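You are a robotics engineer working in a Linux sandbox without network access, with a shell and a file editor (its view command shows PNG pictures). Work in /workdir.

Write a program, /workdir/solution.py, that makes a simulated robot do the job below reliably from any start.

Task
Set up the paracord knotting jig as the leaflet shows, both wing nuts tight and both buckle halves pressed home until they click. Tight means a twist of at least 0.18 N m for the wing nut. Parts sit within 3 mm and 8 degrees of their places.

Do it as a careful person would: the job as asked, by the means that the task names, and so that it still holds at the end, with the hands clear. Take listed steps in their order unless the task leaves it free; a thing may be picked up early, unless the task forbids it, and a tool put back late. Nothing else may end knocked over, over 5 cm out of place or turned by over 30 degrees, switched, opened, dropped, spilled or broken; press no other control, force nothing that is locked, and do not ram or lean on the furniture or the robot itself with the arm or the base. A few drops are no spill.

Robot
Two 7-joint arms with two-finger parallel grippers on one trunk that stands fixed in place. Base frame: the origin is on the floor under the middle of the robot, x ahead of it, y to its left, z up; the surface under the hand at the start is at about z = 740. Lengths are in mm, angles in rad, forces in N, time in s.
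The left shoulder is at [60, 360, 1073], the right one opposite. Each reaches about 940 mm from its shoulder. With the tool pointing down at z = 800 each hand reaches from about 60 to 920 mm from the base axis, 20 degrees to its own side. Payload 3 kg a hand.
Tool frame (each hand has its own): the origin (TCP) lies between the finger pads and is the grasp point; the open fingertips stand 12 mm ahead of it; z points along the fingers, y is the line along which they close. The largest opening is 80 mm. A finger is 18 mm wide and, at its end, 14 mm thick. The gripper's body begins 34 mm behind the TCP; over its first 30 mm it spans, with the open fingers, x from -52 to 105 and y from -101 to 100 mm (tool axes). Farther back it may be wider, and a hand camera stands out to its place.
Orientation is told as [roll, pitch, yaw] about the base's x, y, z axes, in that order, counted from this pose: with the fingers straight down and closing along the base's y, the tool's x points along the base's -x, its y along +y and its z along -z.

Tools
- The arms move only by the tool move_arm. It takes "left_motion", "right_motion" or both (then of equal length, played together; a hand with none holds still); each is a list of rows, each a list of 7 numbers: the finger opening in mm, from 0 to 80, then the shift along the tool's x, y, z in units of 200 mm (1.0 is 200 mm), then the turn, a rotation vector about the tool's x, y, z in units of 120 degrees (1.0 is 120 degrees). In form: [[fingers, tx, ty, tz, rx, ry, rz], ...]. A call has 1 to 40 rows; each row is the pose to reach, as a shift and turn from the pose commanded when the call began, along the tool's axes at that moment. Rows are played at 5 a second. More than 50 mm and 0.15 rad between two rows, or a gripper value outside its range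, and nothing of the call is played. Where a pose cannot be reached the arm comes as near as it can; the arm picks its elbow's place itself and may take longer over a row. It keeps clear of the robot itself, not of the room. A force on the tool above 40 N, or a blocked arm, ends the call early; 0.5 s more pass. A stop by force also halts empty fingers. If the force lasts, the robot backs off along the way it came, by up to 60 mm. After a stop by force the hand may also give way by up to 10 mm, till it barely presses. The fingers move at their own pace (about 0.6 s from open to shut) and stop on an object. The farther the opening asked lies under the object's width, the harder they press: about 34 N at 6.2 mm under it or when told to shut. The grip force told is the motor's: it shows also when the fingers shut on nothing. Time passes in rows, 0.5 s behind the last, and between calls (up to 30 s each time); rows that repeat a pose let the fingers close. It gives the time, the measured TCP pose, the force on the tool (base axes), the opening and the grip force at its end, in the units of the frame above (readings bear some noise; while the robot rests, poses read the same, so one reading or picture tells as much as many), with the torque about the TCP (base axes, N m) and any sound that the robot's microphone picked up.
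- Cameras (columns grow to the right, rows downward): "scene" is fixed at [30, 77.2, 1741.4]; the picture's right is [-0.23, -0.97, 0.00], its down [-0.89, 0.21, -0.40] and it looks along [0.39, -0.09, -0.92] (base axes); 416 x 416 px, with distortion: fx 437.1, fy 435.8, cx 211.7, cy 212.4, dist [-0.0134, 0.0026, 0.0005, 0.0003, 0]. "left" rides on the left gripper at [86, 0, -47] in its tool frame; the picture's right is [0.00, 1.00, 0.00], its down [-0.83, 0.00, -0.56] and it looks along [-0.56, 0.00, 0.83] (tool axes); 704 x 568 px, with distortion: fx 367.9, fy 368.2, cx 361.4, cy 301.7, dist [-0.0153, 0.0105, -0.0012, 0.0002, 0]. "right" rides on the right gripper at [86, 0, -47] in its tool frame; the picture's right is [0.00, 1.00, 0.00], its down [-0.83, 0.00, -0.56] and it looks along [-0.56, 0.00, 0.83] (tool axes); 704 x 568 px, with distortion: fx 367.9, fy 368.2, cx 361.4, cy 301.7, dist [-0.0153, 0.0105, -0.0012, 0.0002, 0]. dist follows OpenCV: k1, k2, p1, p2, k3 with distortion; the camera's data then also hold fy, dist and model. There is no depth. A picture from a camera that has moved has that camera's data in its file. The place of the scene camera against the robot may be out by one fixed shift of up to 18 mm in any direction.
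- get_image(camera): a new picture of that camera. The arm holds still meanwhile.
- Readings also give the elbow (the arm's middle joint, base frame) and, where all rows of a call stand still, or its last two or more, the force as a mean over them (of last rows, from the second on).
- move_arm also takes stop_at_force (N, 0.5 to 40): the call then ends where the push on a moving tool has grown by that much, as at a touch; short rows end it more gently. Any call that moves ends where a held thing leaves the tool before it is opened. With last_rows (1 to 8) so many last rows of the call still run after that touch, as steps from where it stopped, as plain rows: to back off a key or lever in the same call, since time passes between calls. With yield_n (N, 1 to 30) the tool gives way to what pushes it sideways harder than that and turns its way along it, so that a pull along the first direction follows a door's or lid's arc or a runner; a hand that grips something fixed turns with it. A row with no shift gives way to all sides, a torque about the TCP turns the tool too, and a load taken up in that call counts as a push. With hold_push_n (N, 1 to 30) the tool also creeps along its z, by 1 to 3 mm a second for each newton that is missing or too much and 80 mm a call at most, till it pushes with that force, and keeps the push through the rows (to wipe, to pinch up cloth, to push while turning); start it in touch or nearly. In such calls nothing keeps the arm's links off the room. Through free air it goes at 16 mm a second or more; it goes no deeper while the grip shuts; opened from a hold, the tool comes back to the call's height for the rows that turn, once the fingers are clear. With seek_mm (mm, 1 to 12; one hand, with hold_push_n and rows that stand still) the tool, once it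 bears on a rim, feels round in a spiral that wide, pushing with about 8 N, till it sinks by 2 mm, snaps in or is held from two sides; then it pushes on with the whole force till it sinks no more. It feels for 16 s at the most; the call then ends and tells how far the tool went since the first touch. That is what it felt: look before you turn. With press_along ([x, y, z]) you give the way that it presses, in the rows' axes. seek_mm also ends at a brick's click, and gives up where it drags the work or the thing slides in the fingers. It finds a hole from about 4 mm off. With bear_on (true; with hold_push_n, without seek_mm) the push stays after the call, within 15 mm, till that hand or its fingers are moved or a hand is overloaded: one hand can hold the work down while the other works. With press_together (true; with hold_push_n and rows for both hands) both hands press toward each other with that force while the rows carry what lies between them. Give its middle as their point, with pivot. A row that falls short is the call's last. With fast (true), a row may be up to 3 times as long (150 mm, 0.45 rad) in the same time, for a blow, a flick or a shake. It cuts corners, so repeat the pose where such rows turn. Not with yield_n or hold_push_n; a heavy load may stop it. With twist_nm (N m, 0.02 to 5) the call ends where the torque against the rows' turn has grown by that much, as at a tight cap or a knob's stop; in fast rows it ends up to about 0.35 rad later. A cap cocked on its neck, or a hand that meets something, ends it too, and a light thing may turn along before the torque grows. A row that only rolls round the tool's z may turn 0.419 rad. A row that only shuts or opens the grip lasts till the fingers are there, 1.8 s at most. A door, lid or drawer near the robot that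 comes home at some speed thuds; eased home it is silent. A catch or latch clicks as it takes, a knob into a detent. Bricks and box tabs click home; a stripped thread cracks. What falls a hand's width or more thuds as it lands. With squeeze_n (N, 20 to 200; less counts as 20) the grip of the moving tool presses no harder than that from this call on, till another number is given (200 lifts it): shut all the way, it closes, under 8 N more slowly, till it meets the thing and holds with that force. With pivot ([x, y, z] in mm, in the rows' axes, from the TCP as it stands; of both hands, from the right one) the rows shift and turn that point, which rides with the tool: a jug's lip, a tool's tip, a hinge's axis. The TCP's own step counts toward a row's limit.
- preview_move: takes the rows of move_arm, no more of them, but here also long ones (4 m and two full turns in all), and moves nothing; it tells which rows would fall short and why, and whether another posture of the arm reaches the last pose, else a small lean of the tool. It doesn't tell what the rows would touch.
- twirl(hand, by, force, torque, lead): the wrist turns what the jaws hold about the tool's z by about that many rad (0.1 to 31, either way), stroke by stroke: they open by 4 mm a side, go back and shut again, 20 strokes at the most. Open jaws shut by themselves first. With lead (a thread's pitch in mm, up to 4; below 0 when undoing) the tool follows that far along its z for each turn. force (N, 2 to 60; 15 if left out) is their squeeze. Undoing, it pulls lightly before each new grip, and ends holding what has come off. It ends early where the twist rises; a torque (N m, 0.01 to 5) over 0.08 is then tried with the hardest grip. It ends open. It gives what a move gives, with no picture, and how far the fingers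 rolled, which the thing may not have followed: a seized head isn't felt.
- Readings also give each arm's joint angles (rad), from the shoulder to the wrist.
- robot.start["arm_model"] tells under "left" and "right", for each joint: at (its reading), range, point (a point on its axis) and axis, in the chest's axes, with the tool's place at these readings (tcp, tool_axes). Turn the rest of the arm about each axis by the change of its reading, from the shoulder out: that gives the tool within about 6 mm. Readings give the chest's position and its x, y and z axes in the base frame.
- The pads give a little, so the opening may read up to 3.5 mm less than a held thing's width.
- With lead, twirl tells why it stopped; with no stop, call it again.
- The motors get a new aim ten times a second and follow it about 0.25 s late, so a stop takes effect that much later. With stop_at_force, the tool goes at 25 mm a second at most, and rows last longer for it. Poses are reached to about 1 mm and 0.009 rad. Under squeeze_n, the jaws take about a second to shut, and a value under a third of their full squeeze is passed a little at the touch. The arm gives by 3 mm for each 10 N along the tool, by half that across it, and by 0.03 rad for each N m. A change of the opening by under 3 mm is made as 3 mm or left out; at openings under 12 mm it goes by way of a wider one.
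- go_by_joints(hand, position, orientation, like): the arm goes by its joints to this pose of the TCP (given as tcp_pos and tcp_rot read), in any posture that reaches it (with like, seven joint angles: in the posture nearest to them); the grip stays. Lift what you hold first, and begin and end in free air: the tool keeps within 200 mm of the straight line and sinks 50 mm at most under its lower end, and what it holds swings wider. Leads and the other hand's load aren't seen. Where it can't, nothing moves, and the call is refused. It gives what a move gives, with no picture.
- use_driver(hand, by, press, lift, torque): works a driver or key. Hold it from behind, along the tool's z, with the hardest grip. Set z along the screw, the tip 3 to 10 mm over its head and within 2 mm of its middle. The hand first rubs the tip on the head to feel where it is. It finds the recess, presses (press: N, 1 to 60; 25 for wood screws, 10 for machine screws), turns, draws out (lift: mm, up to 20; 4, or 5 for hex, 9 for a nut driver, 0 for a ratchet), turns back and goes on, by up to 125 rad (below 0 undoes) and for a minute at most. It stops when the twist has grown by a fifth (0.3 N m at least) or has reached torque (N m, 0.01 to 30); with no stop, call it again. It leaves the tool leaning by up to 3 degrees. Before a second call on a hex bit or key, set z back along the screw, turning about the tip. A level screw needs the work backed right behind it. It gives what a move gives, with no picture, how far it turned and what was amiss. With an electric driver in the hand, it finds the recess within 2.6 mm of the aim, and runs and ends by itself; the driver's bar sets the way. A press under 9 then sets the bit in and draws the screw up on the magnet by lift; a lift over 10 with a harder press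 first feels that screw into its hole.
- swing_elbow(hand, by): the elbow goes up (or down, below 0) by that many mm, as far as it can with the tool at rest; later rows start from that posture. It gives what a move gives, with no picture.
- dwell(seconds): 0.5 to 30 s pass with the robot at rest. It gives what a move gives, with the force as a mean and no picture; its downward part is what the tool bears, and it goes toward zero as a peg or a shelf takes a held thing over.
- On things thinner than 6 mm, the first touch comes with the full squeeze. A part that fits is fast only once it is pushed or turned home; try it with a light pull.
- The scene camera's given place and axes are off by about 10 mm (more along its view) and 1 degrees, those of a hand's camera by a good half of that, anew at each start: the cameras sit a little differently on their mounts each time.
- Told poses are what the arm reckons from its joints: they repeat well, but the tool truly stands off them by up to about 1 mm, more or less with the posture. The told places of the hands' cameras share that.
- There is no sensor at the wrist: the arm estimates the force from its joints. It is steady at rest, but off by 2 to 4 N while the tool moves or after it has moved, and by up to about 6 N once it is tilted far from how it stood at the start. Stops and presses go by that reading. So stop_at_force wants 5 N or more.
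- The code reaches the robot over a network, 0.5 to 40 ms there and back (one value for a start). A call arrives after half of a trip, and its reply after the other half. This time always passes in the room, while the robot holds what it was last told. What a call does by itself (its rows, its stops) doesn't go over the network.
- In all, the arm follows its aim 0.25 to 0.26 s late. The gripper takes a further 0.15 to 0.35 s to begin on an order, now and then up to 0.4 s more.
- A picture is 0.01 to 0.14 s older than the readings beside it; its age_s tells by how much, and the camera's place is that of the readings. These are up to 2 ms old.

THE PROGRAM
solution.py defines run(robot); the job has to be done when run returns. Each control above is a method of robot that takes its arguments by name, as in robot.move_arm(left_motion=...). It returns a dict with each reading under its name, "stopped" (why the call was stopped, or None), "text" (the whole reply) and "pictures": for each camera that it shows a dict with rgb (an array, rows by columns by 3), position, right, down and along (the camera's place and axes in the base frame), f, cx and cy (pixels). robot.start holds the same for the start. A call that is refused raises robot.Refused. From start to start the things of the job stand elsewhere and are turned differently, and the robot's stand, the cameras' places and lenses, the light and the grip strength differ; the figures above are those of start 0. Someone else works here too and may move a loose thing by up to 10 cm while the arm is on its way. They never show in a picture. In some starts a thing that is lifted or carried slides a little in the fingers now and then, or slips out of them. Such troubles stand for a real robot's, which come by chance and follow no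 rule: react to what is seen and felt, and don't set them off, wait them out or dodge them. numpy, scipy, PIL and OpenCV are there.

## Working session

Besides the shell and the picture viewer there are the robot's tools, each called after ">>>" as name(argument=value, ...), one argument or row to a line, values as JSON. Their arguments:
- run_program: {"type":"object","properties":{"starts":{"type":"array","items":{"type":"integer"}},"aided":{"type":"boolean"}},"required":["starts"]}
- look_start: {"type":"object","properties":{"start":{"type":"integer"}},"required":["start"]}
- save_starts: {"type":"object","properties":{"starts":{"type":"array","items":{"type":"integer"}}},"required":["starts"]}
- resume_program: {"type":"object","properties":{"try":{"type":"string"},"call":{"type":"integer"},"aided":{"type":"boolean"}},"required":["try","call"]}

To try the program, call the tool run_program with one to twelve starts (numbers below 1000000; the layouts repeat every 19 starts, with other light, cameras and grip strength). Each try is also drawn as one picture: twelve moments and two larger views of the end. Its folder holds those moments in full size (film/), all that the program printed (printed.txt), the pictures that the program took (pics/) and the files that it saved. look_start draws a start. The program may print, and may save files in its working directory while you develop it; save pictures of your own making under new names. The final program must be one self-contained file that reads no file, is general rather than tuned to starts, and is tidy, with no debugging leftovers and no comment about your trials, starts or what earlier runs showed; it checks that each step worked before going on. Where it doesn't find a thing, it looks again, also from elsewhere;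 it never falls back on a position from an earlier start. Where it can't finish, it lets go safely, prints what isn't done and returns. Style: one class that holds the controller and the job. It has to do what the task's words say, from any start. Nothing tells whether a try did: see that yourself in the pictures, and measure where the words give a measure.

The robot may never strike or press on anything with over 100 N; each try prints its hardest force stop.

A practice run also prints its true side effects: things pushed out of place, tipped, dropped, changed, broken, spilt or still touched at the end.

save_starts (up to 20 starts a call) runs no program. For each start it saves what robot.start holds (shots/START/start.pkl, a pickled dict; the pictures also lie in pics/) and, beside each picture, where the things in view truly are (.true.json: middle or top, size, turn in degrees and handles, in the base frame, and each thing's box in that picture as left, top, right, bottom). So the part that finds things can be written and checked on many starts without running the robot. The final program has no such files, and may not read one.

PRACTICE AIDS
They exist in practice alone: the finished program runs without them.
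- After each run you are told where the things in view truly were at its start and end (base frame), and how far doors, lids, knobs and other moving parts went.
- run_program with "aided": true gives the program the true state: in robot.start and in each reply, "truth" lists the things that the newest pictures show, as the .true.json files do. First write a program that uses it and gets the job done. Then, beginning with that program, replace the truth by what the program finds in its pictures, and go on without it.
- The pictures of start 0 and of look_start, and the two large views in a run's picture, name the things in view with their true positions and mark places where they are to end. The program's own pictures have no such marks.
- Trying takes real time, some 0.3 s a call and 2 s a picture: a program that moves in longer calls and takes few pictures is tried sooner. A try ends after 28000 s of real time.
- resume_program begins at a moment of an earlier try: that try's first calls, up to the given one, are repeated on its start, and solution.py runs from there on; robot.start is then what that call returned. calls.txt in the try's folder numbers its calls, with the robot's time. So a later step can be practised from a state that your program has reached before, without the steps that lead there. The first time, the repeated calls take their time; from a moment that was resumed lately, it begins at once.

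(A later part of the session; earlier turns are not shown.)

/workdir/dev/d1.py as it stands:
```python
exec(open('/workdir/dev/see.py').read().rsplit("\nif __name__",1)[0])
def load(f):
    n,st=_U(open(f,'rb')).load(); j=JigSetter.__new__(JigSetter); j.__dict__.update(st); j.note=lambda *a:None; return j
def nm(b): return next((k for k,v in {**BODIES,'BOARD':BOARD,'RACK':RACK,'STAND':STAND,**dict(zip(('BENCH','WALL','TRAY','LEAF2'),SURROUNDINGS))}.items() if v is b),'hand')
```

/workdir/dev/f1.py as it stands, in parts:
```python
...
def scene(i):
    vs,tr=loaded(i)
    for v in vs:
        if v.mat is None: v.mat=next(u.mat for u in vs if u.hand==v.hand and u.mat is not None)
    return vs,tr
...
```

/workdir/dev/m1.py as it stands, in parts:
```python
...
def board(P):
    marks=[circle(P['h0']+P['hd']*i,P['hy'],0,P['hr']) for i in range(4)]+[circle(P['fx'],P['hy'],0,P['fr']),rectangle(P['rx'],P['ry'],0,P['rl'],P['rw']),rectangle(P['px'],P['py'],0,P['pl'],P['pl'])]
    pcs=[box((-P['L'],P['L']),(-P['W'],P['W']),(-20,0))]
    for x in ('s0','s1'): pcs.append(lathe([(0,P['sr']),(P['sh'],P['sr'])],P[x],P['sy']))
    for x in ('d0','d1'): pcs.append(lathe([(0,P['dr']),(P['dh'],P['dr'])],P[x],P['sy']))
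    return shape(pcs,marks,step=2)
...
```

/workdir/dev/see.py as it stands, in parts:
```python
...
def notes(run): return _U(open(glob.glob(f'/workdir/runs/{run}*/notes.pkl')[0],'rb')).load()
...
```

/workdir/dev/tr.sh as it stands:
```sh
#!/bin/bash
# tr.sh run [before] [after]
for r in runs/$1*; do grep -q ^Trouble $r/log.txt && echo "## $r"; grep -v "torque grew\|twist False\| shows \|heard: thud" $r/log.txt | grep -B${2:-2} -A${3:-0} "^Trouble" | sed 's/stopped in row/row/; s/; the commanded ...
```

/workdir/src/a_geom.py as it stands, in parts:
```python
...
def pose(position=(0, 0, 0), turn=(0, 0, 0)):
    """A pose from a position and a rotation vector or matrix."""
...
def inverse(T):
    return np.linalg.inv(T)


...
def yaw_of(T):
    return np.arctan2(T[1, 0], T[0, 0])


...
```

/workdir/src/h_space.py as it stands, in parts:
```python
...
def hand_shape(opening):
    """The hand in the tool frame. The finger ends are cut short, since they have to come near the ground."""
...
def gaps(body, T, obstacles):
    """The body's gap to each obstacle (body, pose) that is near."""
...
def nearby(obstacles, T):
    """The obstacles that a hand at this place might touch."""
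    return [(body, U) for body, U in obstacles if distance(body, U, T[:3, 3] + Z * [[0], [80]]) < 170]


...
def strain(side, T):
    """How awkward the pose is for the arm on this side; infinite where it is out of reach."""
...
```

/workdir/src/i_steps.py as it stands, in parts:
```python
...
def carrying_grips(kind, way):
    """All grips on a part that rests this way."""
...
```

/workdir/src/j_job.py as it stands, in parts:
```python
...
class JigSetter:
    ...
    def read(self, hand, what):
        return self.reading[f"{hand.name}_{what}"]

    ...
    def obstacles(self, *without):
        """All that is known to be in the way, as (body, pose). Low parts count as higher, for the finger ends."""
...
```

>>> run_program(
  starts=[39,41,51,55,56],
)

```text
start 39: the program ran to its end; ended at 1621 s after 853 calls; force stops 0; side effects: none; picture: runs/037_start39/film.png
truly, at the start (base frame, mm): jig board middle [522.0, 135.0, 772.0], turned -91.0 degrees; red end block middle [338.0, 253.0, 763.0], turned -109.0 degrees; nylon collar middle [701.0, 462.0, 744.0], turned 14.0 degrees; blue end block middle [335.0, 53.0, 764.0], turned 113.0 degrees; nylon collar middle [557.0, -99.0, 744.0], turned 39.0 degrees; rod block middle [362.0, 154.0, 758.0], turned -167.0 degrees; knotting rod middle [532.0, 434.0, 792.0], turned -90.0 degrees; cord peg middle [288.0, 395.0, 760.0], turned -73.0 degrees; knotting rod middle [532.0, 386.0, 792.0], turned -90.0 degrees; cord peg middle [429.0, 482.0, 760.0], turned 172.0 degrees; knotting rod middle [482.0, 434.0, 792.0], turned -90.0 degrees; cord peg middle [482.0, 483.0, 760.0], turned 24.0 degrees; knotting rod middle [482.0, 386.0, 792.0], turned -90.0 degrees; cord peg middle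 [430.0, 205.0, 760.0], turned -177.0 degrees; core ball middle [410.0, -61.0, 754.0], turned 58.0 degrees; rod spacer middle [414.0, 38.0, 745.0], turned -103.0 degrees
truly, at the end (base frame, mm): jig board middle [520.0, 134.0, 772.0], turned -91.0 degrees; red end block middle [500.0, 280.0, 783.0], turned -91.0 degrees; nylon collar middle [502.0, 309.0, 790.0], turned 72.0 degrees; blue end block middle [497.0, 89.0, 784.0], turned 89.0 degrees; nylon collar middle [496.0, 62.0, 790.0], turned 159.0 degrees; rod block middle [517.0, -16.0, 764.0], turned -91.0 degrees; knotting rod middle [502.0, -2.0, 809.0], turned 179.0 degrees; cord peg middle [561.0, 292.0, 766.0], turned -74.0 degrees; knotting rod middle [502.0, -30.0, 809.0], turned -77.0 degrees; cord peg middle [558.0, 183.0, 766.0], turned -99.0 degrees; knotting rod middle [531.0, -31.0, 809.0], turned -46.0 degrees; cord peg middle [557.0, 128.0, 766.0], turned 113.0 degrees; knotting rod middle [531.0, -2.0, 809.0], turned 134.0 degrees; cord peg middle [560.0, 237.0, 766.0], turned -73.0 degrees; core ball middle [517.0, -16.0, 795.0], turned 57.0 degrees; rod spacer middle [516.0, -15.0, 849.0], turned -91.0 degrees
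Trouble: the left hand did not get there: stopped in row 3 (left hand): the held thing left the tool; the commanded pose is now th
Trouble: the left hand did not get there: stopped in row 4 (left hand): the held thing left the tool; the commanded pose is now th
Trouble: the right hand did not get there: stopped in row 4 (right hand): the held thing left the tool; the commanded pose is now 
Trouble: the left hand did not get there: stopped in row 2 (left hand): the held thing left the tool; the commanded pose is now th
853 calls 1620.6 s, fitted 20

start 41: the program ran to its end; ended at 1459 s after 761 calls; force stops 0; side effects: none; picture: runs/037_start41/film.png
truly, at the start (base frame, mm): jig board middle [610.0, -75.0, 772.0], turned -90.0 degrees; red end block middle [499.0, 47.0, 763.0], turned -69.0 degrees; nylon collar middle [611.0, 292.0, 744.0], turned 169.0 degrees; blue end block middle [404.0, -254.0, 764.0], turned 51.0 degrees; nylon collar middle [378.0, -127.0, 744.0], turned 177.0 degrees; rod block middle [392.0, -34.0, 758.0], turned -68.0 degrees; knotting rod middle [615.0, 232.0, 792.0], turned -86.0 degrees; cord peg middle [467.0, 297.0, 760.0], turned 14.0 degrees; knotting rod middle [619.0, 184.0, 792.0], turned -86.0 degrees; cord peg middle [376.0, 130.0, 760.0], turned -26.0 degrees; knotting rod middle [565.0, 228.0, 792.0], turned -86.0 degrees; cord peg middle [391.0, 295.0, 760.0], turned 113.0 degrees; knotting rod middle [569.0, 180.0, 792.0], turned -86.0 degrees; cord peg middle [464.0, 128.0, 760.0], turned -133.0 degrees; core ball middle [507.0, -218.0, 754.0], turned 131.0 degrees; rod spacer middle [503.0, -96.0, 745.0], turned 112.0 degrees
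truly, at the end (base frame, mm): jig board middle [610.0, -75.0, 772.0], turned -90.0 degrees; red end block middle [588.0, 72.0, 783.0], turned -90.0 degrees; nylon collar middle [589.0, -148.0, 790.0], turned -86.0 degrees; blue end block middle [588.0, -120.0, 784.0], turned 90.0 degrees; nylon collar middle [588.0, 100.0, 790.0], turned 132.0 degrees; rod block middle [611.0, -226.0, 764.0], turned 0.0 degrees; knotting rod middle [596.0, -241.0, 809.0], turned -86.0 degrees; cord peg middle [648.0, -25.0, 766.0], turned 14.0 degrees; knotting rod middle [626.0, -240.0, 809.0], turned -83.0 degrees; cord peg middle [648.0, -80.0, 766.0], turned -55.0 degrees; knotting rod middle [597.0, -212.0, 809.0], turned -101.0 degrees; cord peg middle [648.0, 30.0, 766.0], turned 114.0 degrees; knotting rod middle [626.0, -211.0, 809.0], turned -125.0 degrees; cord peg middle [647.0, 85.0, 766.0], turned -133.0 degrees; core ball middle [611.0, -226.0, 795.0], turned -154.0 degrees; rod spacer middle [610.0, -226.0, 849.0], turned 91.0 degrees
Trouble: the left arm is at the end of its reach
761 calls 1459.0 s, fitted 20

start 51: the program ran to its end; ended at 1109 s after 516 calls; force stops 0; side effects: none; picture: runs/037_start51/film.png
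truly, at the start (base frame, mm): jig board middle [510.0, -25.0, 772.0], turned -90.0 degrees; red end block middle [333.0, 110.0, 763.0], turned -111.0 degrees; nylon collar middle [636.0, 296.0, 744.0], turned 112.0 degrees; blue end block middle [310.0, -176.0, 764.0], turned -104.0 degrees; nylon collar middle [399.0, 39.0, 744.0], turned 154.0 degrees; rod block middle [313.0, 4.0, 758.0], turned -104.0 degrees; knotting rod middle [510.0, 299.0, 792.0], turned -90.0 degrees; cord peg middle [315.0, 184.0, 760.0], turned -1.0 degrees; knotting rod middle [510.0, 251.0, 792.0], turned -90.0 degrees; cord peg middle [269.0, 257.0, 760.0], turned 83.0 degrees; knotting rod middle [460.0, 299.0, 792.0], turned -90.0 degrees; cord peg middle [407.0, 89.0, 760.0], turned -38.0 degrees; knotting rod middle [460.0, 251.0, 792.0], turned -90.0 degrees; cord peg middle [672.0, 222.0, 760.0], turned -77.0 degrees; core ball middle [269.0, -326.0, 754.0], turned 108.0 degrees; rod spacer middle [386.0, -191.0, 745.0], turned -3.0 degrees
truly, at the end (base frame, mm): jig board middle [509.0, -25.0, 772.0], turned -90.0 degrees; red end block middle [487.0, 122.0, 783.0], turned -90.0 degrees; nylon collar middle [487.0, 150.0, 790.0], turned 98.0 degrees; blue end block middle [488.0, -71.0, 784.0], turned 90.0 degrees; nylon collar middle [488.0, -98.0, 790.0], turned 80.0 degrees; rod block middle [313.0, 4.0, 758.0], turned -104.0 degrees; knotting rod middle [510.0, 299.0, 792.0], turned -90.0 degrees; cord peg middle [315.0, 184.0, 760.0], turned -1.0 degrees; knotting rod middle [510.0, 251.0, 792.0], turned -90.0 degrees; cord peg middle [269.0, 257.0, 760.0], turned 83.0 degrees; knotting rod middle [460.0, 299.0, 792.0], turned -90.0 degrees; cord peg middle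 [407.0, 89.0, 760.0], turned -38.0 degrees; knotting rod middle [460.0, 251.0, 792.0], turned -90.0 degrees; cord peg middle [672.0, 222.0, 760.0], turned -77.0 degrees; core ball middle [269.0, -326.0, 754.0], turned 108.0 degrees; rod spacer middle [386.0, -191.0, 745.0], turned -3.0 degrees
Trouble: the wing nut cannot be reached
Trouble: the wing nut cannot be reached
Trouble: the wing nut cannot be reached
Trouble: the wing nut cannot be reached
Trouble: the wing nut cannot be reached
Trouble: the wing nut cannot be reached
Trouble: the wing nut cannot be reached
Trouble: the wing nut cannot be reached
Not done: wing nut
516 calls 1109.2 s, fitted 5

start 55: the program ran to its end; ended at 1772 s after 918 calls; force stops 0; side effects: none; picture: runs/037_start55/film.png
truly, at the start (base frame, mm): jig board middle [510.0, 25.0, 772.0], turned -90.0 degrees; red end block middle [383.0, 174.0, 763.0], turned 15.0 degrees; nylon collar middle [306.0, 291.0, 744.0], turned 49.0 degrees; blue end block middle [311.0, -212.0, 764.0], turned 74.0 degrees; nylon collar middle [425.0, 88.0, 744.0], turned -20.0 degrees; rod block middle [364.0, 58.0, 758.0], turned -92.0 degrees; knotting rod middle [536.0, 324.0, 792.0], turned -97.0 degrees; cord peg middle [608.0, 344.0, 760.0], turned 58.0 degrees; knotting rod middle [530.0, 277.0, 792.0], turned -97.0 degrees; cord peg middle [333.0, 404.0, 760.0], turned -11.0 degrees; knotting rod middle [486.0, 331.0, 792.0], turned -97.0 degrees; cord peg middle [286.0, 364.0, 760.0], turned -138.0 degrees; knotting rod middle [481.0, 283.0, 792.0], turned -97.0 degrees; cord peg middle [484.0, 399.0, 760.0], turned 14.0 degrees; core ball middle [393.0, -9.0, 754.0], turned -179.0 degrees; rod spacer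 middle [322.0, -58.0, 745.0], turned -4.0 degrees
truly, at the end (base frame, mm): jig board middle [510.0, 23.0, 772.0], turned -90.0 degrees; red end block middle [487.0, 170.0, 783.0], turned -90.0 degrees; nylon collar middle [488.0, -50.0, 790.0], turned -88.0 degrees; blue end block middle [488.0, -22.0, 784.0], turned 89.0 degrees; nylon collar middle [487.0, 198.0, 790.0], turned 27.0 degrees; rod block middle [510.0, -126.0, 764.0], turned 0.0 degrees; knotting rod middle [496.0, -112.0, 809.0], turned 173.0 degrees; cord peg middle [547.0, 18.0, 766.0], turned 74.0 degrees; knotting rod middle [496.0, -141.0, 809.0], turned -67.0 degrees; cord peg middle [547.0, 128.0, 766.0], turned -11.0 degrees; knotting rod middle [525.0, -111.0, 809.0], turned 128.0 degrees; cord peg middle [547.0, 183.0, 766.0], turned -138.0 degrees; knotting rod middle [525.0, -141.0, 809.0], turned -51.0 degrees; cord peg middle [548.0, 73.0, 766.0], turned -49.0 degrees; core ball middle [510.0, -126.0, 795.0], turned -179.0 degrees; rod spacer middle [511.0, -126.0, 849.0], turned 0.0 degrees
Trouble: the right hand missed the wing nut
Trouble: the left hand did not get there: stopped in row 4 (left hand): the held thing left the tool; the commanded pose is now th
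Trouble: the right hand did not get there: stopped in row 2 (right hand): the held thing left the tool; the commanded pose is now 
Trouble: the left hand did not get there: stopped in row 3 (left hand): the held thing left the tool; the commanded pose is now th
918 calls 1772.3 s, fitted 20

start 56: the program ran to its end; ended at 270 s after 160 calls; force stops 0; side effects: none; picture: runs/037_start56/film.png
truly, at the start (base frame, mm): jig board middle [510.0, 25.0, 772.0], turned -90.0 degrees; red end block middle [378.0, 197.0, 763.0], turned 15.0 degrees; nylon collar middle [353.0, 137.0, 744.0], turned -21.0 degrees; blue end block middle [314.0, -108.0, 764.0], turned -76.0 degrees; nylon collar middle [293.0, -234.0, 744.0], turned 124.0 degrees; rod block middle [394.0, 65.0, 758.0], turned -174.0 degrees; knotting rod middle [510.0, 349.0, 792.0], turned -90.0 degrees; cord peg middle [368.0, 407.0, 760.0], turned -157.0 degrees; knotting rod middle [510.0, 301.0, 792.0], turned -90.0 degrees; cord peg middle [285.0, 143.0, 760.0], turned 1.0 degrees; knotting rod middle [460.0, 349.0, 792.0], turned -90.0 degrees; cord peg middle [301.0, 392.0, 760.0], turned 27.0 degrees; knotting rod middle [460.0, 301.0, 792.0], turned -90.0 degrees; cord peg middle [571.0, 289.0, 747.0], turned 88.0 degrees; core ball middle [360.0, -203.0, 754.0], turned -20.0 degrees; rod spacer middle [304.0, 60.0, 745.0], turned -165.0 degrees
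truly, at the end (base frame, mm): jig board middle [510.0, 25.0, 772.0], turned -90.0 degrees; red end block middle [488.0, 172.0, 783.0], turned -90.0 degrees; nylon collar middle [488.0, 199.0, 790.0], turned -22.0 degrees; blue end block middle [488.0, -20.0, 784.0], turned 90.0 degrees; nylon collar middle [489.0, -48.0, 790.0], turned 124.0 degrees; rod block middle [394.0, 65.0, 758.0], turned -174.0 degrees; knotting rod middle [510.0, 349.0, 792.0], turned -90.0 degrees; knotting rod middle [510.0, 301.0, 792.0], turned -90.0 degrees; cord peg middle [285.0, 143.0, 760.0], turned 1.0 degrees; knotting rod middle [460.0, 349.0, 792.0], turned -90.0 degrees; knotting rod middle [460.0, 301.0, 792.0], turned -90.0 degrees; cord peg middle [571.0, 289.0, 747.0], turned 88.0 degrees; core ball middle [360.0, -203.0, 754.0], turned -20.0 degrees; rod spacer middle [304.0, 60.0, 745.0], turned -165.0 degrees; lacing fid middle [510.0, -253.0, 784.0], turned -90.0 degrees; pronged buckle middle [391.0, -30.0, 745.0], turned -49.0 degrees
Trouble: the left arm is at the end of its reach
Trouble: the left arm is at the end of its reach
Trouble: the left arm is at the end of its reach
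Trouble: the left arm is at the end of its reach
Trouble: the left arm is at the end of its reach
Trouble: the left arm is at the end of its reach
Trouble: the left arm is at the end of its reach
Trouble: the left arm is at the end of its reach
Not done: wing nut
160 calls 270.2 s, fitted 4
```

```bash
cd /workdir; tail -45 runs/037_start56/log.txt | cut -c1-170; echo; grep -n -B12 -m1 "^Trouble" runs/037_start51/log.txt | cut -c1-170; dev/tr.sh 037_start41 3
```

```text
  82  161.1 lower 0.2 [ 0.69  0.48 -0.19]
  86  164.6 shows 0.76 0.96 [-1.1  0.2 -0.3] [-0.  -0.2  0.3]
  86  164.6 == 2 collar
  86  164.6 plan collar [353. 137. 740.] left cost 3.69 lean 0.00 yaw -0.79
  98  181.1 load 0.84 [-0.89 -0.01 -0.64] [ 0.   0.1 -0. ] 1.1
 101  186.5 mouth False 12.63
 102  188.1 lower 3.23 [ 0.17 -0.18 -3.23]
 103  190.4 feel 0.23 [-0.04 -0.11 -0.23]
 107  193.8 shows 0.95 1.0 [ 0.1  0.4 -0.1] [-0.1  0.   0. ]
 107  193.8 == 3 collar
 107  193.8 plan collar [ 292. -234.  740.] left cost 3.73 lean 0.00 yaw -0.26
 119  213.1 load 0.76 [-0.6   0.06  0.72] [-0.   0.2  0. ] 0.9
 121  217.5 mouth False 12.47
 122  219.4 lower 0.17 [ 0.57  0.28 -0.17]
 126  222.6 shows 0.95 1.0 [-0.1  0.2 -0.1] [-0.1 -0.   0. ]
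 126  222.6 == 4 wing nut
 126  222.6 plan wing nut [619. 318. 748.] left cost 3.85 lean 0.50 yaw -1.97
 141  252.5 plan wing nut [320. -24. 740.] right cost 5.34 lean 0.00 yaw 1.57
   [142 move_arm] left hand out of reach, approached as far as the arm can: row 18 (row 18: joint 6, 7 at its end (1 is at the shoulder); short by 33.0 mm and 0.14 rad)
Trouble: the left arm is at the end of its reach
   [144 move_arm] left hand out of reach, approached as far as the arm can: row 1 (row 1: joint 6, 7 at its end (1 is at the shoulder); short by 5.0 mm and 0.0 rad)
Trouble: the left arm is at the end of its reach
   [146 move_arm] left hand out of reach, approached as far as the arm can: row 1 (row 1: joint 6, 7 at its end (1 is at the shoulder); short by 5.0 mm and 0.0 rad)
Trouble: the left arm is at the end of its reach
   [148 move_arm] left hand out of reach, approached as far as the arm can: row 1 (row 1: joint 6, 7 at its end (1 is at the shoulder); short by 5.0 mm and 0.0 rad)
Trouble: the left arm is at the end of its reach
   [150 move_arm] left hand out of reach, approached as far as the arm can: row 1 (row 1: joint 6, 7 at its end (1 is at the shoulder); short by 5.0 mm and 0.0 rad)
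Trouble: the left arm is at the end of its reach
   [152 move_arm] left hand out of reach, approached as far as the arm can: row 1 (row 1: joint 6, 7 at its end (1 is at the shoulder); short by 5.0 mm and 0.0 rad)
Trouble: the left arm is at the end of its reach
   [154 move_arm] left hand out of reach, approached as far as the arm can: row 1 (row 1: joint 6, 7 at its end (1 is at the shoulder); short by 5.0 mm and 0.0 rad)
Trouble: the left arm is at the end of its reach
   [156 move_arm] left hand out of reach, approached as far as the arm can: row 1 (row 1: joint 6, 7 at its end (1 is at the shoulder); short by 5.0 mm and 0.0 rad)
Trouble: the left arm is at the end of its reach
   [158 move_arm] left hand out of reach, approached as far as the arm can: row 1 (row 1: joint 6, 7 at its end (1 is at the shoulder); short by 5.0 mm and 0.0 rad)
Not done: wing nut
Not done: orange buckle
Not done: purple buckle
Not done: rod block
Not done: ball
Not done: rod
Not done: spacer
Not done: peg
Not done: fid
The job is not finished.

33- 181  328.4 confirm 0.49 [-3.08 -0.19] True
34- 190  342.7 load 0.49 [ 2.16 -0.01 -1.9 ] [ 0.  -0.1  0.4] -2.8
35- 194  349.5 mouth True 5.79
36- 194  349.5 lower 5.79 [ 0.07 -0.16 -5.79]
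37-   [266 move_arm] stopped in row 7 (left hand): the torque grew by the amount asked
38-   [267 move_arm] stopped in row 3 (left hand): the torque grew by the amount asked
39- 267  539.9 twist True 0.65
40- 268  541.0 strokes 11
41- 271  543.1 == 5 wing nut
42- 271  543.1 plan wing nut [409. 180. 747.] right cost 6.61 lean -0.52 yaw 2.98
43- 289  583.0 plan wing nut [390. -55. 747.] left cost 6.70 lean 0.35 yaw -0.00
44- 294  595.6 confirm 0.44 [0.54 4.09] False
45:Trouble: the wing nut cannot be reached
## runs/037_start41
 257 522.5 plan wing nut [750. 193. 749.] left cost 10.33 lean -0.44 yaw -3.18
 273 552.6 plan wing nut [460. 36. 741.] right cost 3.33 lean 0.00 yaw 1.57
 [274 move_arm] left hand out of reach, approached as far as the arm can: row 9 (row 9: the arm would meet the robot's body; short
Trouble: the left arm is at the end of its reach
```

```bash
cd /workdir; cat dev/jt.py; python dev/jt.py 037_start56 124 147 l; python dev/jt.py 037_start41 255 278 l; grep -A1 "274 move_arm" runs/037_start41/log.txt
```

```text
"""jt.py run from to hand: poses, joints, forces"""
exec(open('/workdir/dev/d1.py').read())
J=next(n for n in notes(sys.argv[1]) if n[0]=='joints')[2]; h='lr'.index(sys.argv[4])
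for n,r in J:
    if int(sys.argv[2])<=n<=int(sys.argv[3]): print(n,*r[h][:2],*([r[h][2]] if len(sys.argv)>5 else []),r[h][3])
124 [488.4, -47.0, 855.4] [0.0, -0.007, -0.258] [0.3, 1.2, -2.2]
125 [488.5, -47.1, 855.0] [0.0, -0.005, -0.257] [0.2, 1.4, -1.9]
127 [628.5, 336.2, 827.4] [-0.005, -0.503, -1.972] [-0.3, 1.8, 0.7]
128 [628.0, 335.8, 827.1] [-0.005, -0.503, -1.972] [0.3, 1.5, -0.1]
130 [627.6, 335.6, 787.5] [-0.005, -0.503, -1.97] [-0.9, 1.0, 0.2]
131 [625.4, 336.1, 786.2] [0.003, -0.492, -1.975] [-0.4, 1.4, -0.3]
132 [625.8, 335.9, 756.9] [0.003, -0.492, -1.975] [-1.9, 1.1, 2.6]
133 [625.7, 336.0, 756.7] [0.003, -0.492, -1.975] [-2.1, 1.0, 2.4]
134 [625.7, 335.7, 778.1] [0.004, -0.492, -1.974] [-1.3, 1.9, -0.9]
135 [625.4, 336.1, 816.0] [0.002, -0.492, -1.974] [-0.7, -0.8, -0.4]
136 [314.0, -22.6, 805.5] [0.0, 0.883, 3.139] [-1.6, 1.3, 0.7]
137 [313.2, -22.7, 785.5] [-0.001, 0.883, 3.139] [-0.5, 1.4, 1.5]
138 [315.4, -24.6, 788.1] [0.0, 0.883, 3.139] [-1.8, 1.9, 0.0]
139 [315.5, -24.0, 764.0] [-0.001, 0.883, 3.139] [-1.4, 3.1, 1.1]
140 [315.5, -23.9, 764.1] [-0.001, 0.883, 3.139] [-1.5, 2.9, 1.2]
141 [314.6, -23.8, 824.0] [-0.002, 0.881, 3.136] [-0.9, 1.0, -0.5]
142 [422.3, 320.7, 976.4] [0.25, -0.156, -1.023] [0.2, -1.3, -0.2]
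143 [422.4, 320.5, 976.4] [0.25, -0.155, -1.025] [0.0, -1.1, 0.1]
144 [421.3, 320.5, 978.6] [0.25, -0.155, -1.025] [-0.5, -0.3, -0.9]
145 [421.3, 320.5, 978.5] [0.25, -0.155, -1.025] [-0.1, -0.3, -1.0]
146 [419.9, 320.2, 980.2] [0.257, -0.161, -1.024] [-0.6, 0.0, -0.2]
147 [420.0, 320.1, 980.3] [0.257, -0.161, -1.024] [-0.5, 0.2, -0.4]
255 [587.3, 101.2, 865.9] [0.002, 0.004, -2.934] [0.0, 0.5, -2.7]
256 [587.2, 101.1, 865.6] [0.0, 0.004, -2.934] [0.7, 0.5, -2.4]
258 [730.4, 195.0, 827.2] [0.003, 0.442, 3.108] [0.0, -1.2, -1.0]
259 [730.4, 195.0, 827.3] [0.003, 0.442, 3.108] [0.5, -0.8, -1.2]
261 [729.0, 195.2, 787.3] [0.003, 0.442, 3.108] [0.1, -1.1, -1.0]
262 [729.0, 195.1, 787.2] [-0.005, 0.44, 3.096] [-0.5, -0.9, -0.6]
263 [730.0, 194.6, 787.2] [0.004, 0.442, 3.1] [-0.3, -1.6, -1.2]
264 [729.5, 193.8, 757.9] [0.007, 0.443, 3.1] [-0.8, -1.3, 0.7]
265 [729.3, 193.9, 757.7] [0.0, 0.441, 3.094] [-0.5, -0.3, 1.4]
266 [729.9, 194.5, 779.5] [-0.004, 0.44, 3.096] [0.6, -1.0, -1.7]
267 [729.6, 194.4, 817.1] [0.002, 0.433, 3.098] [-0.1, -1.3, -1.7]
268 [462.5, 35.9, 813.3] [-0.004, -0.621, -0.006] [-0.2, -1.5, -1.4]
269 [462.1, 36.6, 792.8] [-0.003, -0.619, -0.005] [0.3, -2.3, -1.9]
270 [462.0, 36.5, 791.8] [-0.002, -0.619, 0.003] [0.3, -1.8, -2.3]
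271 [462.4, 36.1, 767.6] [-0.004, -0.619, 0.003] [0.4, -0.9, -1.3]
272 [462.3, 36.1, 767.6] [-0.004, -0.619, 0.003] [0.5, -0.9, -1.2]
273 [462.0, 36.9, 826.6] [-0.002, -0.619, 0.003] [0.5, -2.2, -1.3]
274 [423.0, 251.2, 934.7] [0.0, -0.316, 0.0] [0.7, -1.7, -0.5]
275 [423.1, 250.9, 934.7] [0.0, -0.318, 0.0] [0.1, -1.6, -0.7]
276 [407.5, 251.2, 982.2] [0.0, -0.318, 0.0] [0.8, -1.4, -1.4]
277 [407.5, 251.2, 982.1] [0.0, -0.318, 0.0] [0.7, -1.3, -1.4]
278 [318.3, 499.2, 1050.1] [-0.002, -0.004, 0.002] [1.1, 0.1, -0.6]
   [274 move_arm] left hand out of reach, approached as far as the arm can: row 9 (row 9: the arm would meet the robot's body; short by 24.0 mm and 0.035 rad)
Trouble: the left arm is at the end of its reach
```

```bash
cd /workdir; cat dev/harness.py; python - <<'E'
exec(open('/workdir/dev/d1.py').read())
for run,a,b in (('037_start56',124,147),('037_start41',255,278)):
    J=next(n for n in notes(run) if n[0]=='joints')[2]
    for n,r in J:
        if a<=n<=b and n in (124,127,135,136,141,142,144,255,258,267,268,273,274,276,278): print(n,r[0][2])
E
python - <<'E'
import pickle
s=pickle.load(open('/workdir/shots/0/start.pkl','rb'))
for j in s['arm_model']['left']['joints'] if 'joints' in s['arm_model']['left'] else [s['arm_model']['left']]: print(j)
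E
```

```text
# ================================================================ dev harness
import pickle, io, base64, time, traceback
np.set_printoptions(precision=2, suppress=True, linewidth=200)
_IDS = {id(k): ('k', n) for n, k in KINDS.items()}
_IDS.update({id(w): ('w', n, i) for n, k in KINDS.items() for i, w in enumerate(k.rests)})
_IDS.update({id(s): ('s', i) for i, s in enumerate(STEPS)})
class _P(pickle.Pickler):
    def persistent_id(s, o): return _IDS.get(id(o))
class _U(pickle.Unpickler):
    def persistent_load(s, p): return KINDS[p[1]] if p[0] == 'k' else STEPS[p[1]] if p[0] == 's' else KINDS[p[1]].rests[p[2]]
class Proxy:
    def __init__(s, r, n=0): s.r, s.n, s.start, s.Refused, s.truth, s.t, s.stops = r, n, r.start, r.Refused, None, 0, ''; s.J=[]
    def __getattr__(s, name):
        def f(**kw):
            s.n += 1; out = getattr(s.r, name)(**kw); s.t = out.get('time_s', s.t)
            txt = out.get('text', '')
            extra = [l for l in txt.split('\n') if l and 'joints allow' not in l and not l.startswith(('time_s', 'left_', 'right_', 'chest')) and name != 'get_image' and l != s.stops and not l.startswith('hardest press')]
            s.stops = next((l for l in txt.split('\n') if l.startswith('stops so far')), s.stops)
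            if extra and 'FORCE' not in ''.join(extra).replace('the force on the tool changed by as much as was asked','FORCE'): print(f'   [{s.n} {name}]', ' / '.join(extra).replace('the force on the tool changed by as much as was asked','FORCE').split('; the commanded')[0][:260])
            if name!='get_image' and 'left_tcp_pos' in out: s.J.append((s.n,[[out[f'{h}_{k}'] for k in ('tcp_pos','tcp_rot','joint angles','contact_force')] for h in ('left','right')]))
            if out.get('truth') is not None: s.truth = out['truth']
            return out
        return f
KNOWN = ('text', 'stopped', 'time_s', 'pictures', 'truth')
class Dev(JigSetter):
    def __init__(s, robot):
        s.notes = []
        if CFG.get('resume'):
            n, st = _U(io.BytesIO(base64.b64decode(CFG['resume']))).load(); s.failures = 0; s.__dict__.update(st); s.robot = Proxy(robot, n)
        else: super().__init__(Proxy(robot))
    def checkpoint(s):
        b = io.BytesIO(); _P(b).dump((s.robot.n, {k: v for k, v in s.__dict__.items() if k not in ('robot', 'notes', 'last_shows')}))
        open(f'ck{s.robot.n}.pkl', 'wb').write(b.getvalue()); s.save()
    def save(s):
        with open('notes.pkl', 'wb') as f: _P(f).dump(s.notes+[('joints',0,s.robot.J)])
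    def look(s, hand, opening=None):
        v = super().look(hand, opening); v.call = s.robot.n; v.hand = hand.name
        s.notes.append(('view', v.call, hand.name, v.tool, v.told, v.camera, v.opening, s.robot.truth)); return v
    def say(s, *a): print(f'{s.robot.n:4d} {s.robot.t:6.1f}', *a, flush=True)
    def note(s, tag, *a):
        if tag in ('load', 'base', 'check', 'board'):
            if tag == 'load' or a[0] < 0.5 or norm(a[1][:3, 3]) > (2.5 if tag == 'board' else 0.7): s.say(tag, round(a[0], 2), a[1][:3, 3], np.degrees(turn_of(a[1])).round(1), *[round(x, 1) for x in a[2:] if isinstance(x, float)])
        elif tag == 'shows':
            s.notes.append(('shows', a[4].call, *a[:4])); s.last_shows = a
        elif tag == 'confirm':
            if a[0] < 0.5 or norm(a[1]) > 3 or not a[2]: s.say(tag, round(a[0], 2), a[1], a[2])
        elif tag == 'plan':
            p = a[0]
            if p.cost < np.inf: s.say('plan', p.part.kind.name, p.part.pose[:3, 3].round(), p.hand.name, 'cost %.2f lean %.2f' % (p.cost, p.grip.lean), 'yaw %.2f' % attitude(p.hand.side, p.part.pose @ p.turn @ p.grip.pose)[0][2])
            else: s.say('no plan')
        else: s.say(tag, *[np.round(x, 2) if isinstance(x, (float, np.ndarray, np.floating)) else x for x in a])
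    def gauge_base(s, view, step):
        T = super().gauge_base(view, step); hand = s.hands[view.hand == 'right']
        s.notes.append(('fit', view.call, [(hand.held.kind.name, view.tool @ hand.held.pose)] if hand.held else [])); s.notes[-1][2].append((step.base, T)); return T
    def do_step(s, step):
        s.checkpoint(); s.say('==', [t is step for t in STEPS].index(True), step.kind.name); s.last_shows = None; super().do_step(step)
        a = s.last_shows; s.last_shows = None
        if a: s.say('shows', round(a[1], 2), round(a[2], 2), a[3][:3, 3].round(1), np.degrees(turn_of(a[3])).round(1))
    def take_stock(j, views):
        super().take_stock(views); j.say('stock', j.scene.board[:2, 3].round(), len(j.scene.racks), ' '.join(f'{p.kind.name[:3]}{getattr(p,"score",0)*100:.0f}' for p in j.loose), 'MISSING', [k.name for k in KINDS.values() if j.missing(k)])
    def check_places(s, views, parts):
        s.notes.append(('fitted', views[-1].call, [v.call for v in views], s.scene.board, [(p.step, p.pose) for p in s.fitted])); super().check_places(views, parts)
    def recover(s):
        s.checkpoint(); super().recover()
    def state(s, hand, tag=''):
        s.say(tag, hand.name, s.tool(hand)[:3, 3], 'F', s.read(hand, 'contact_force'), 'T', s.read(hand, 'wrist_torque'), 'w', s.read(hand, 'gripper_width'), s.read(hand, 'gripper_force'))
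def run(robot):
    job = Dev(robot)
    import contextlib, sys
    with open('log.txt', 'w') as f, contextlib.redirect_stdout(f):
        try: experiment(job)
        except Exception: print('CRASH', traceback.format_exc()[-700:])
    job.save()
    L = open('log.txt').read().splitlines()
    print('\n'.join(L if CFG.get('verbose') else [l[:130] for l in L if l.startswith(('Trouble', 'CRASH', 'Not done')) or 'leant' in l][:9] + [f'{job.robot.n} calls {job.robot.t} s, fitted {len(job.fitted)}']))
124 [1.332, 0.524, -0.578, 2.056, 0.445, 0.679, 0.206]
127 [0.349, 0.616, -0.459, 1.913, 0.808, 1.101, -2.58]
135 [0.368, 0.632, -0.471, 1.929, 0.834, 1.075, -2.604]
136 [2.087, 0.913, -0.578, 2.243, 1.962, -0.468, -3.438]
141 [2.086, 0.857, -0.592, 2.253, 1.983, -0.487, -3.503]
142 [1.056, -0.164, -0.806, 2.428, 2.789, -0.569, -3.632]
144 [1.052, -0.173, -0.799, 2.429, 2.78, -0.576, -3.625]
255 [-0.424, 0.654, 0.916, 2.04, -0.735, 0.808, -2.0]
258 [-0.363, 0.808, 0.609, 1.827, -1.29, 0.419, -2.023]
267 [-0.361, 0.831, 0.606, 1.815, -1.3, 0.419, -2.03]
268 [-0.546, 0.988, 1.225, 2.419, -2.075, 1.126, 2.072]
273 [-0.641, 1.168, 1.328, 2.45, -2.117, 1.293, 1.979]
274 [-1.723, 0.953, 1.859, 2.833, -1.447, 0.946, 1.267]
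276 [-1.871, 0.981, 2.101, 2.864, -1.232, 0.988, 1.166]
278 [-2.468, 1.443, 2.225, 2.747, -0.915, 1.682, 0.363]
{'at': [0.07819, 0.14678, 0.09617, 2.00381, -0.01676, 0.99152, 0.18413], 'range': [[-2.86234, 2.86234], [-1.72788, 1.72788], [-2.86234, 2.86234], [0.10472, 3.03687], [-2.86234, 2.86234], [-0.57596, 3.12414], [-3.64774, 2.07694]], 'point': [[60.0, 360.0, 0.0], [60.0, 360.0, 0.0], [106.1, 356.4, 312.6], [186.4, 342.1, 300.6], [547.1, 277.0, 159.5], [547.1, 277.0, 159.5], [633.7, 261.0, 52.5]], 'axis': [[0.0, 0.0, -1.0], [0.0782, 0.9969, 0.0], [-0.1458, 0.0114, -0.9893], [0.1725, 0.9849, -0.014], [-0.8231, 0.152, 0.5472], [0.1815, 0.9834, 0.0], [-0.0002, 0.0001, 1.0]], 'slides': [False, False, False, False, False, False, False], 'tcp': [633.7, 261.0, -47.5], 'tool_axes': [[-1.0, -0.0016, -0.0002], [-0.0016, 1.0, -0.0001], [0.0002, -0.0001, -1.0]]}
```

```bash
cd /workdir; grep -h "out of reach" runs/03[2-7]*/log.txt | sed 's/.*approached as far as the arm can: //' | cut -c1-120 | sed 's/row [0-9]*//g' | sort | uniq -c | sort -rn | head -20; grep -l "out of reach" runs/03[2-7]*/log.txt; cat dev/dv.py dev/pics.py dev/d1.py
```

```text
      8  (: joint 6, 7 at its end (1 is at the shoulder); short by 5.0 mm and 0.0 rad)
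      5  (: the arm is stretched; short by 10.0 mm and 0.14 rad)
      2  (: the arm is stretched; short by 10.0 mm and 0.122 rad)
      1  (: the arm would meet the robot's body; short by 24.0 mm and 0.035 rad)
      1  (: the arm is stretched; short by 4.0 mm and 0.0 rad)
      1  (: the arm is stretched; short by 11.0 mm and 0.122 rad)
      1  (: joint 6, 7 at its end (1 is at the shoulder); short by 33.0 mm and 0.14 rad)
runs/032_start6/log.txt
runs/037_start41/log.txt
runs/037_start56/log.txt
"""dv.py run:call:x,y,z ... best view of that place in the stock ending at call"""
exec(open('/workdir/dev/d1.py').read())
ims=[]; NN={}
for a in sys.argv[1:]:
    run,c,p=a.split(':'); p=np.array(eval(p),float); N=NN.setdefault(run,notes(run)); s=next(n for n in N if n[0]=='stock' and n[1]==int(c))
    V=[view_of(run,k,N) for k in s[2]]
    pts=p+np.array([(i,j,0) for i in(-30,0,30) for j in (-30,0,30)])
    v=max(V,key=lambda v:in_sight(v,pts).mean()-norm(v.camera[:3,3]-p)/2000)
    im=draw(v,[],p,r=100,z=1.75); cv2.putText(im,f'{run[4:]} {c}',(3,14),0,0.5,(255,255,0)); ims.append(im)
sheet(ims,4,'/workdir/dev/v/a.png')
"""pics.py run:call[:depth,radius] ... nearest view at or before the call"""
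exec(open('/workdir/dev/d1.py').read())
ims=[]
for a in sys.argv[1:]:
    run,c,*z=a.split(':'); N=notes(run); c=max(n[1] for n in N if n[0]=='view' and n[1]<=int(c)); v=view_of(run,c,N)
    d,r=map(float,z[0].split(',')) if z else (0,0)
    im=draw(v,v.fits,apply(v.tool,(0,0,d)),r=r,z=200/r) if z else cv2.resize(draw(v,v.fits,None,z=1),(496,400)); im=np.ascontiguousarray(im)
    cv2.putText(im,f'{run} {c}',(3,14),0,0.5,(255,255,0)); ims.append(im)
sheet(ims,min(len(ims),4),'/workdir/dev/v/a.png')
exec(open('/workdir/dev/see.py').read().rsplit("\nif __name__",1)[0])
def load(f):
    n,st=_U(open(f,'rb')).load(); j=JigSetter.__new__(JigSetter); j.__dict__.update(st); j.note=lambda *a:None; return j
def nm(b): return next((k for k,v in {**BODIES,'BOARD':BOARD,'RACK':RACK,'STAND':STAND,**dict(zip(('BENCH','WALL','TRAY','LEAF2'),SURROUNDINGS))}.items() if v is b),'hand')
```

```bash
cd /workdir; sed -n 40,60p runs/037_start51/log.txt | cut -c1-200; ls runs/037_start51/ | head -30; python dev/pics.py 037_start51:273 037_start51:294
```

```text
 268  541.0 strokes 11
 271  543.1 == 5 wing nut
 271  543.1 plan wing nut [409. 180. 747.] right cost 6.61 lean -0.52 yaw 2.98
 289  583.0 plan wing nut [390. -55. 747.] left cost 6.70 lean 0.35 yaw -0.00
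 294  595.6 confirm 0.44 [0.54 4.09] False
Trouble: the wing nut cannot be reached
 325  641.2 place wing nut 0.24 [-3.41  2.69  0.  ]
 325  641.2 stock [509. -25.] 2 rod77 spa74 bal70 ora65 pur67 peg70 peg64 peg61 fid82 rod62 rod62 rod62 rod61 win60 peg39 MISSING []
 325  641.2 == 5 wing nut
Trouble: the wing nut cannot be reached
 356  711.9 place wing nut 0.21 [-2.    3.59  0.  ]
 356  711.9 stock [509. -25.] 2 rod74 spa70 bal77 ora66 pur69 peg62 peg60 peg59 peg48 fid81 rod62 rod58 rod57 rod55 win58 MISSING []
 356  711.9 == 5 wing nut
Trouble: the wing nut cannot be reached
 387  782.9 place wing nut 0.25 [-3.46  1.51  0.  ]
 387  782.9 stock [509. -25.] 2 rod76 spa69 bal73 ora61 pur68 peg68 peg66 peg63 peg63 fid86 rod63 rod62 rod56 rod55 win56 MISSING []
 387  782.9 == 5 wing nut
Trouble: the wing nut cannot be reached
 418  853.7 place wing nut 0.21 [-2.94  3.07  2.  ]
 418  853.7 stock [509. -25.] 2 rod77 spa72 bal75 ora65 pur64 peg66 peg63 peg60 peg58 fid81 rod69 rod64 rod63 rod58 win58 MISSING []
 418  853.7 == 5 wing nut
calls.txt
ck103.pkl
ck125.pkl
ck146.pkl
ck271.pkl
ck294.pkl
ck325.pkl
ck356.pkl
ck387.pkl
ck418.pkl
ck449.pkl
ck46.pkl
ck480.pkl
ck511.pkl
ck66.pkl
film
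film.png
log.txt
notes.pkl
pics
printed.txt
solution.py
```

View /workdir/dev/v/a.png

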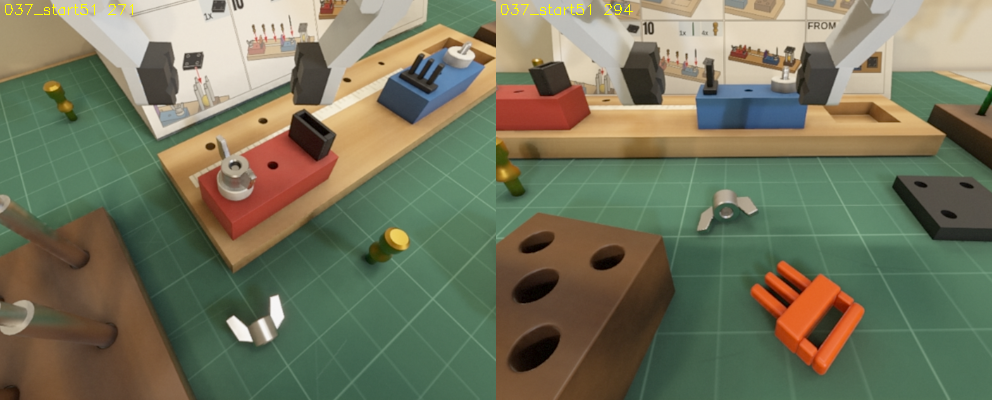

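```bash
cd /workdir; export OMP_NUM_THREADS=1 OPENBLAS_NUM_THREADS=1; python - <<'E'
exec(open('/workdir/dev/d1.py').read())
j=load('/workdir/runs/037_start51/ck356.pkl')
print(j.scene.board[:3,3])
for p in j.loose: print(p.kind.name,p.pose[:3,3].round(), p.way.upright, p.way.rolled, np.round(yaw_of(p.pose@inverse(p.way.pose)),2), round(p.way.pose[2,1],2))
nut=[p for p in j.loose if p.kind.name=='wing nut'][0]
ob=nearby(j.obstacles(nut),nut.pose)+[(nut.kind.body,nut.pose)]
for g in carrying_grips(nut.kind,nut.way):
  for h in j.hands:
    T=nut.pose@g.pose
    G=[(round(gaps(hand_shape(round(g.width+5)),T,[o]).min(),1),nm(o[0])) for o in ob]
    print(h.name,g.lean,round(strain(h.side,T),1),sorted(G)[:3])
E
```

```text
[508.58 -25.28 759.8 ]
rod block [313.   4. 740.] True False 1.32 0.0
spacer [ 386. -191.  740.] True False 1.52 0.0
ball [ 268. -327.  740.] True False 0.0 0.0
orange buckle [335. -71. 745.] False False -2.39 0.0
purple buckle [ 475. -416.  745.] False False -1.02 0.0
peg [314. 184. 740.] True False 0.0 0.0
peg [269. 257. 740.] True False 0.0 0.0
peg [407.  89. 740.] True False 0.0 0.0
peg [672. 223. 740.] True False 0.0 0.0
fid [ 500. -288.  745.] True False 0.0 0.0
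rod [460. 251. 745.] True False 0.0 0.0
rod [510. 299. 745.] True False 0.0 0.0
rod [460. 299. 745.] True False 0.0 0.0
rod [510. 251. 745.] True False 0.0 0.0
wing nut [388. -51. 747.] False True -3.03 0.33
left 0.0 0.5 [(np.float64(-8.4), 'blue block'), (np.float64(0.3), 'wing nut'), (np.float64(5.4), 'BENCH')]
right 0.0 inf [(np.float64(-8.4), 'blue block'), (np.float64(0.3), 'wing nut'), (np.float64(5.4), 'BENCH')]
left 0.0 inf [(np.float64(-8.4), 'blue block'), (np.float64(0.3), 'wing nut'), (np.float64(5.4), 'BENCH')]
right 0.0 0.5 [(np.float64(-8.4), 'blue block'), (np.float64(0.3), 'wing nut'), (np.float64(5.4), 'BENCH')]
left 0.18 0.7 [(np.float64(-8.4), 'blue block'), (np.float64(-0.3), 'wing nut'), (np.float64(5.3), 'BENCH')]
right 0.18 inf [(np.float64(-8.4), 'blue block'), (np.float64(-0.3), 'wing nut'), (np.float64(5.3), 'BENCH')]
left 0.18 inf [(np.float64(-8.4), 'blue block'), (np.float64(0.6), 'wing nut'), (np.float64(5.3), 'BENCH')]
right 0.18 0.7 [(np.float64(-8.4), 'blue block'), (np.float64(0.6), 'wing nut'), (np.float64(5.3), 'BENCH')]
left -0.18 0.3 [(np.float64(-8.4), 'blue block'), (np.float64(0.6), 'wing nut'), (np.float64(5.3), 'BENCH')]
right -0.18 inf [(np.float64(-8.4), 'blue block'), (np.float64(0.6), 'wing nut'), (np.float64(5.3), 'BENCH')]
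left -0.18 inf [(np.float64(-8.4), 'blue block'), (np.float64(-0.3), 'wing nut'), (np.float64(5.3), 'BENCH')]
right -0.18 0.3 [(np.float64(-8.4), 'blue block'), (np.float64(-0.3), 'wing nut'), (np.float64(5.3), 'BENCH')]
left 0.35 1.2 [(np.float64(-8.3), 'blue block'), (np.float64(-1.4), 'wing nut'), (np.float64(4.0), 'rod block')]
right 0.35 inf [(np.float64(-8.3), 'blue block'), (np.float64(-1.4), 'wing nut'), (np.float64(4.0), 'rod block')]
left 0.35 inf [(np.float64(-8.3), 'blue block'), (np.float64(-1.3), 'collar'), (np.float64(1.0), 'wing nut')]
right 0.35 1.0 [(np.float64(-8.3), 'blue block'), (np.float64(-1.3), 'collar'), (np.float64(1.0), 'wing nut')]
left -0.35 0.3 [(np.float64(-8.3), 'blue block'), (np.float64(-1.3), 'collar'), (np.float64(1.0), 'wing nut')]
right -0.35 inf [(np.float64(-8.3), 'blue block'), (np.float64(-1.3), 'collar'), (np.float64(1.0), 'wing nut')]
left -0.35 inf [(np.float64(-8.3), 'blue block'), (np.float64(-1.4), 'wing nut'), (np.float64(4.0), 'rod block')]
right -0.35 0.3 [(np.float64(-8.3), 'blue block'), (np.float64(-1.4), 'wing nut'), (np.float64(4.0), 'rod block')]
left 0.52 2.1 [(np.float64(-7.7), 'blue block'), (np.float64(-1.0), 'rod block'), (np.float64(0.2), 'wing nut')]
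right 0.52 inf [(np.float64(-7.7), 'blue block'), (np.float64(-1.0), 'rod block'), (np.float64(0.2), 'wing nut')]
left 0.52 inf [(np.float64(-11.0), 'blue block'), (np.float64(-8.7), 'collar'), (np.float64(-6.5), 'BOARD')]
right 0.52 1.3 [(np.float64(-11.0), 'blue block'), (np.float64(-8.7), 'collar'), (np.float64(-6.5), 'BOARD')]
left -0.52 0.3 [(np.float64(-11.0), 'blue block'), (np.float64(-8.7), 'collar'), (np.float64(-6.5), 'BOARD')]
right -0.52 inf [(np.float64(-11.0), 'blue block'), (np.float64(-8.7), 'collar'), (np.float64(-6.5), 'BOARD')]
left -0.52 inf [(np.float64(-7.7), 'blue block'), (np.float64(-1.0), 'rod block'), (np.float64(0.2), 'wing nut')]
right -0.52 0.2 [(np.float64(-7.7), 'blue block'), (np.float64(-1.0), 'rod block'), (np.float64(0.2), 'wing nut')]
left -0.7 0.3 [(np.float64(-15.8), 'blue block'), (np.float64(-14.5), 'collar'), (np.float64(-7.1), 'BOARD')]
right -0.7 inf [(np.float64(-15.8), 'blue block'), (np.float64(-14.5), 'collar'), (np.float64(-7.1), 'BOARD')]
left -0.7 inf [(np.float64(-7.6), 'rod block'), (np.float64(0.0), 'blue block'), (np.float64(1.2), 'wing nut')]
right -0.7 0.2 [(np.float64(-7.6), 'rod block'), (np.float64(0.0), 'blue block'), (np.float64(1.2), 'wing nut')]
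```

```bash
cd /workdir; export OMP_NUM_THREADS=1 OPENBLAS_NUM_THREADS=1; cat dev/st3.py | head -30; python dev/st3.py 2>&1 | tail -50 | cut -c1-150
```

```text
exec(open('/workdir/dev/d1.py').read())
for f in sorted(sum((glob.glob(f'/workdir/runs/{a}*/log.txt') for a in sys.argv[1:]),[])):
    L=open(f).read().splitlines(); run=f.split('/')[3]; J=None
    for i,l in enumerate(L):
        m=re.match(r'\s*(\d+)\s+([\d.]+) plan (\D+) \[(.*?)\] (\w+)',l)
        if m: kind=m[3]; c0=int(m[1]); frm=m[4]
        m=re.match(r'\s*\[(\d+) move_arm\].*row (\d+) \((\w+).*left the tool',l)
        if m:
            c=int(m[1]); h=int(m[3]=='right')
            try:
                J=J or dict(next(n for n in notes(run) if n[0]=='joints')[2]); tp=J[c][h][0]; prev=J[max(k for k in J if k<c)][h][0]
            except Exception: tp=prev=None
            cks=sorted(int(x.split('ck')[-1][:-4]) for x in glob.glob(f'/workdir/runs/{run}/ck*.pkl')); ck=[k for k in cks if k>c+5]
            out=''
            try:
                st=_U(open(f'/workdir/runs/{run}/ck{ck[0]}.pkl','rb')).load()[1]
                p=min((p for p in st['loose'] if p.kind.name==kind),key=lambda p:norm(p.pose[:2,3]-tp[:2])); out=f"{p.pose[:3,3].round()} {'up' if p.way.upright else 'LYING'}"
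            except Exception as e: out='?'
            print(run[:12],kind,'row',m[2],np.round(prev) if prev else '','->',np.round(tp) if tp else '','thud' if 'thud' in l+L[i-1]+L[i+1] else '',out)
```

```bash
cd /workdir; export OMP_NUM_THREADS=1 OPENBLAS_NUM_THREADS=1; python dev/st3.py 032 033 034 035 037 2>&1 | tail -50 | sed 's/  */ /g' | cut -c1-150
```

```text
032_start0 purple buckle row 9 [402. 130. 800.] -> [402. 129. 767.] [436. 119. 745.] LYING
032_start0 peg row 24 [411. 2. 835.] -> [412. 3. 818.] ?
032_start2 rod block row 17 [410. 5. 830.] -> [ 564. -174. 854.] thud ?
033_start16 fid row 30 [ 699. -270. 860.] -> [752. -37. 846.] ?
033_start6 blue block row 1 [ 579. -131. 784.] -> [ 578. -131. 790.] [ 565. -140. 740.] up
033_start6 wing nut row 1 [ 542. -125. 814.] -> [ 542. -125. 822.] [ 546. -124. 747.] LYING
033_start6 wing nut row 1 [ 542. -163. 776.] -> [ 542. -163. 778.] [ 533. -164. 747.] LYING
033_start9 collar row 16 [ 606. -265. 813.] -> [498. 157. 871.] thud [314. 256. 740.] up
033_start9 collar row 2 [314. 257. 776.] -> [314. 257. 814.] [320. 266. 740.] up
035_start19 rod block row 12 [450. 13. 837.] -> [ 561. -171. 823.] [ 560. -171. 746.] up
035_start31 rod row 14 [618. 225. 880.] -> [623. -80. 983.] thud [622. 273. 745.] up
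035_start33 peg row 4 [ 505. -109. 820.] -> [ 503. -109. 807.] [ 401. -108. 747.] LYING
035_start33 fid row 15 [ 542. -285. 862.] -> [507. 55. 851.] ?
037_start39 red block row 3 [346. 276. 762.] -> [347. 276. 784.] [339. 254. 740.] up
037_start39 wing nut row 4 [490. 522. 814.] -> [491. 522. 904.] [487. 513. 740.] up
037_start39 rod block row 4 [362. 154. 830.] -> [384. 131. 890.] thud [361. 176. 740.] up
037_start39 rod block row 2 [361. 176. 791.] -> [361. 175. 830.] [360. 189. 740.] up
037_start55 wing nut row 4 [ 378. -146. 802.] -> [ 378. -147. 783.] [ 373. -145. 747.] LYING
037_start55 wing nut row 2 [ 389. -146. 777.] -> [ 389. -146. 815.] [ 399. -141. 740.] up
037_start55 peg row 3 [485. 400. 776.] -> [485. 400. 798.] [485. 400. 740.] up
```

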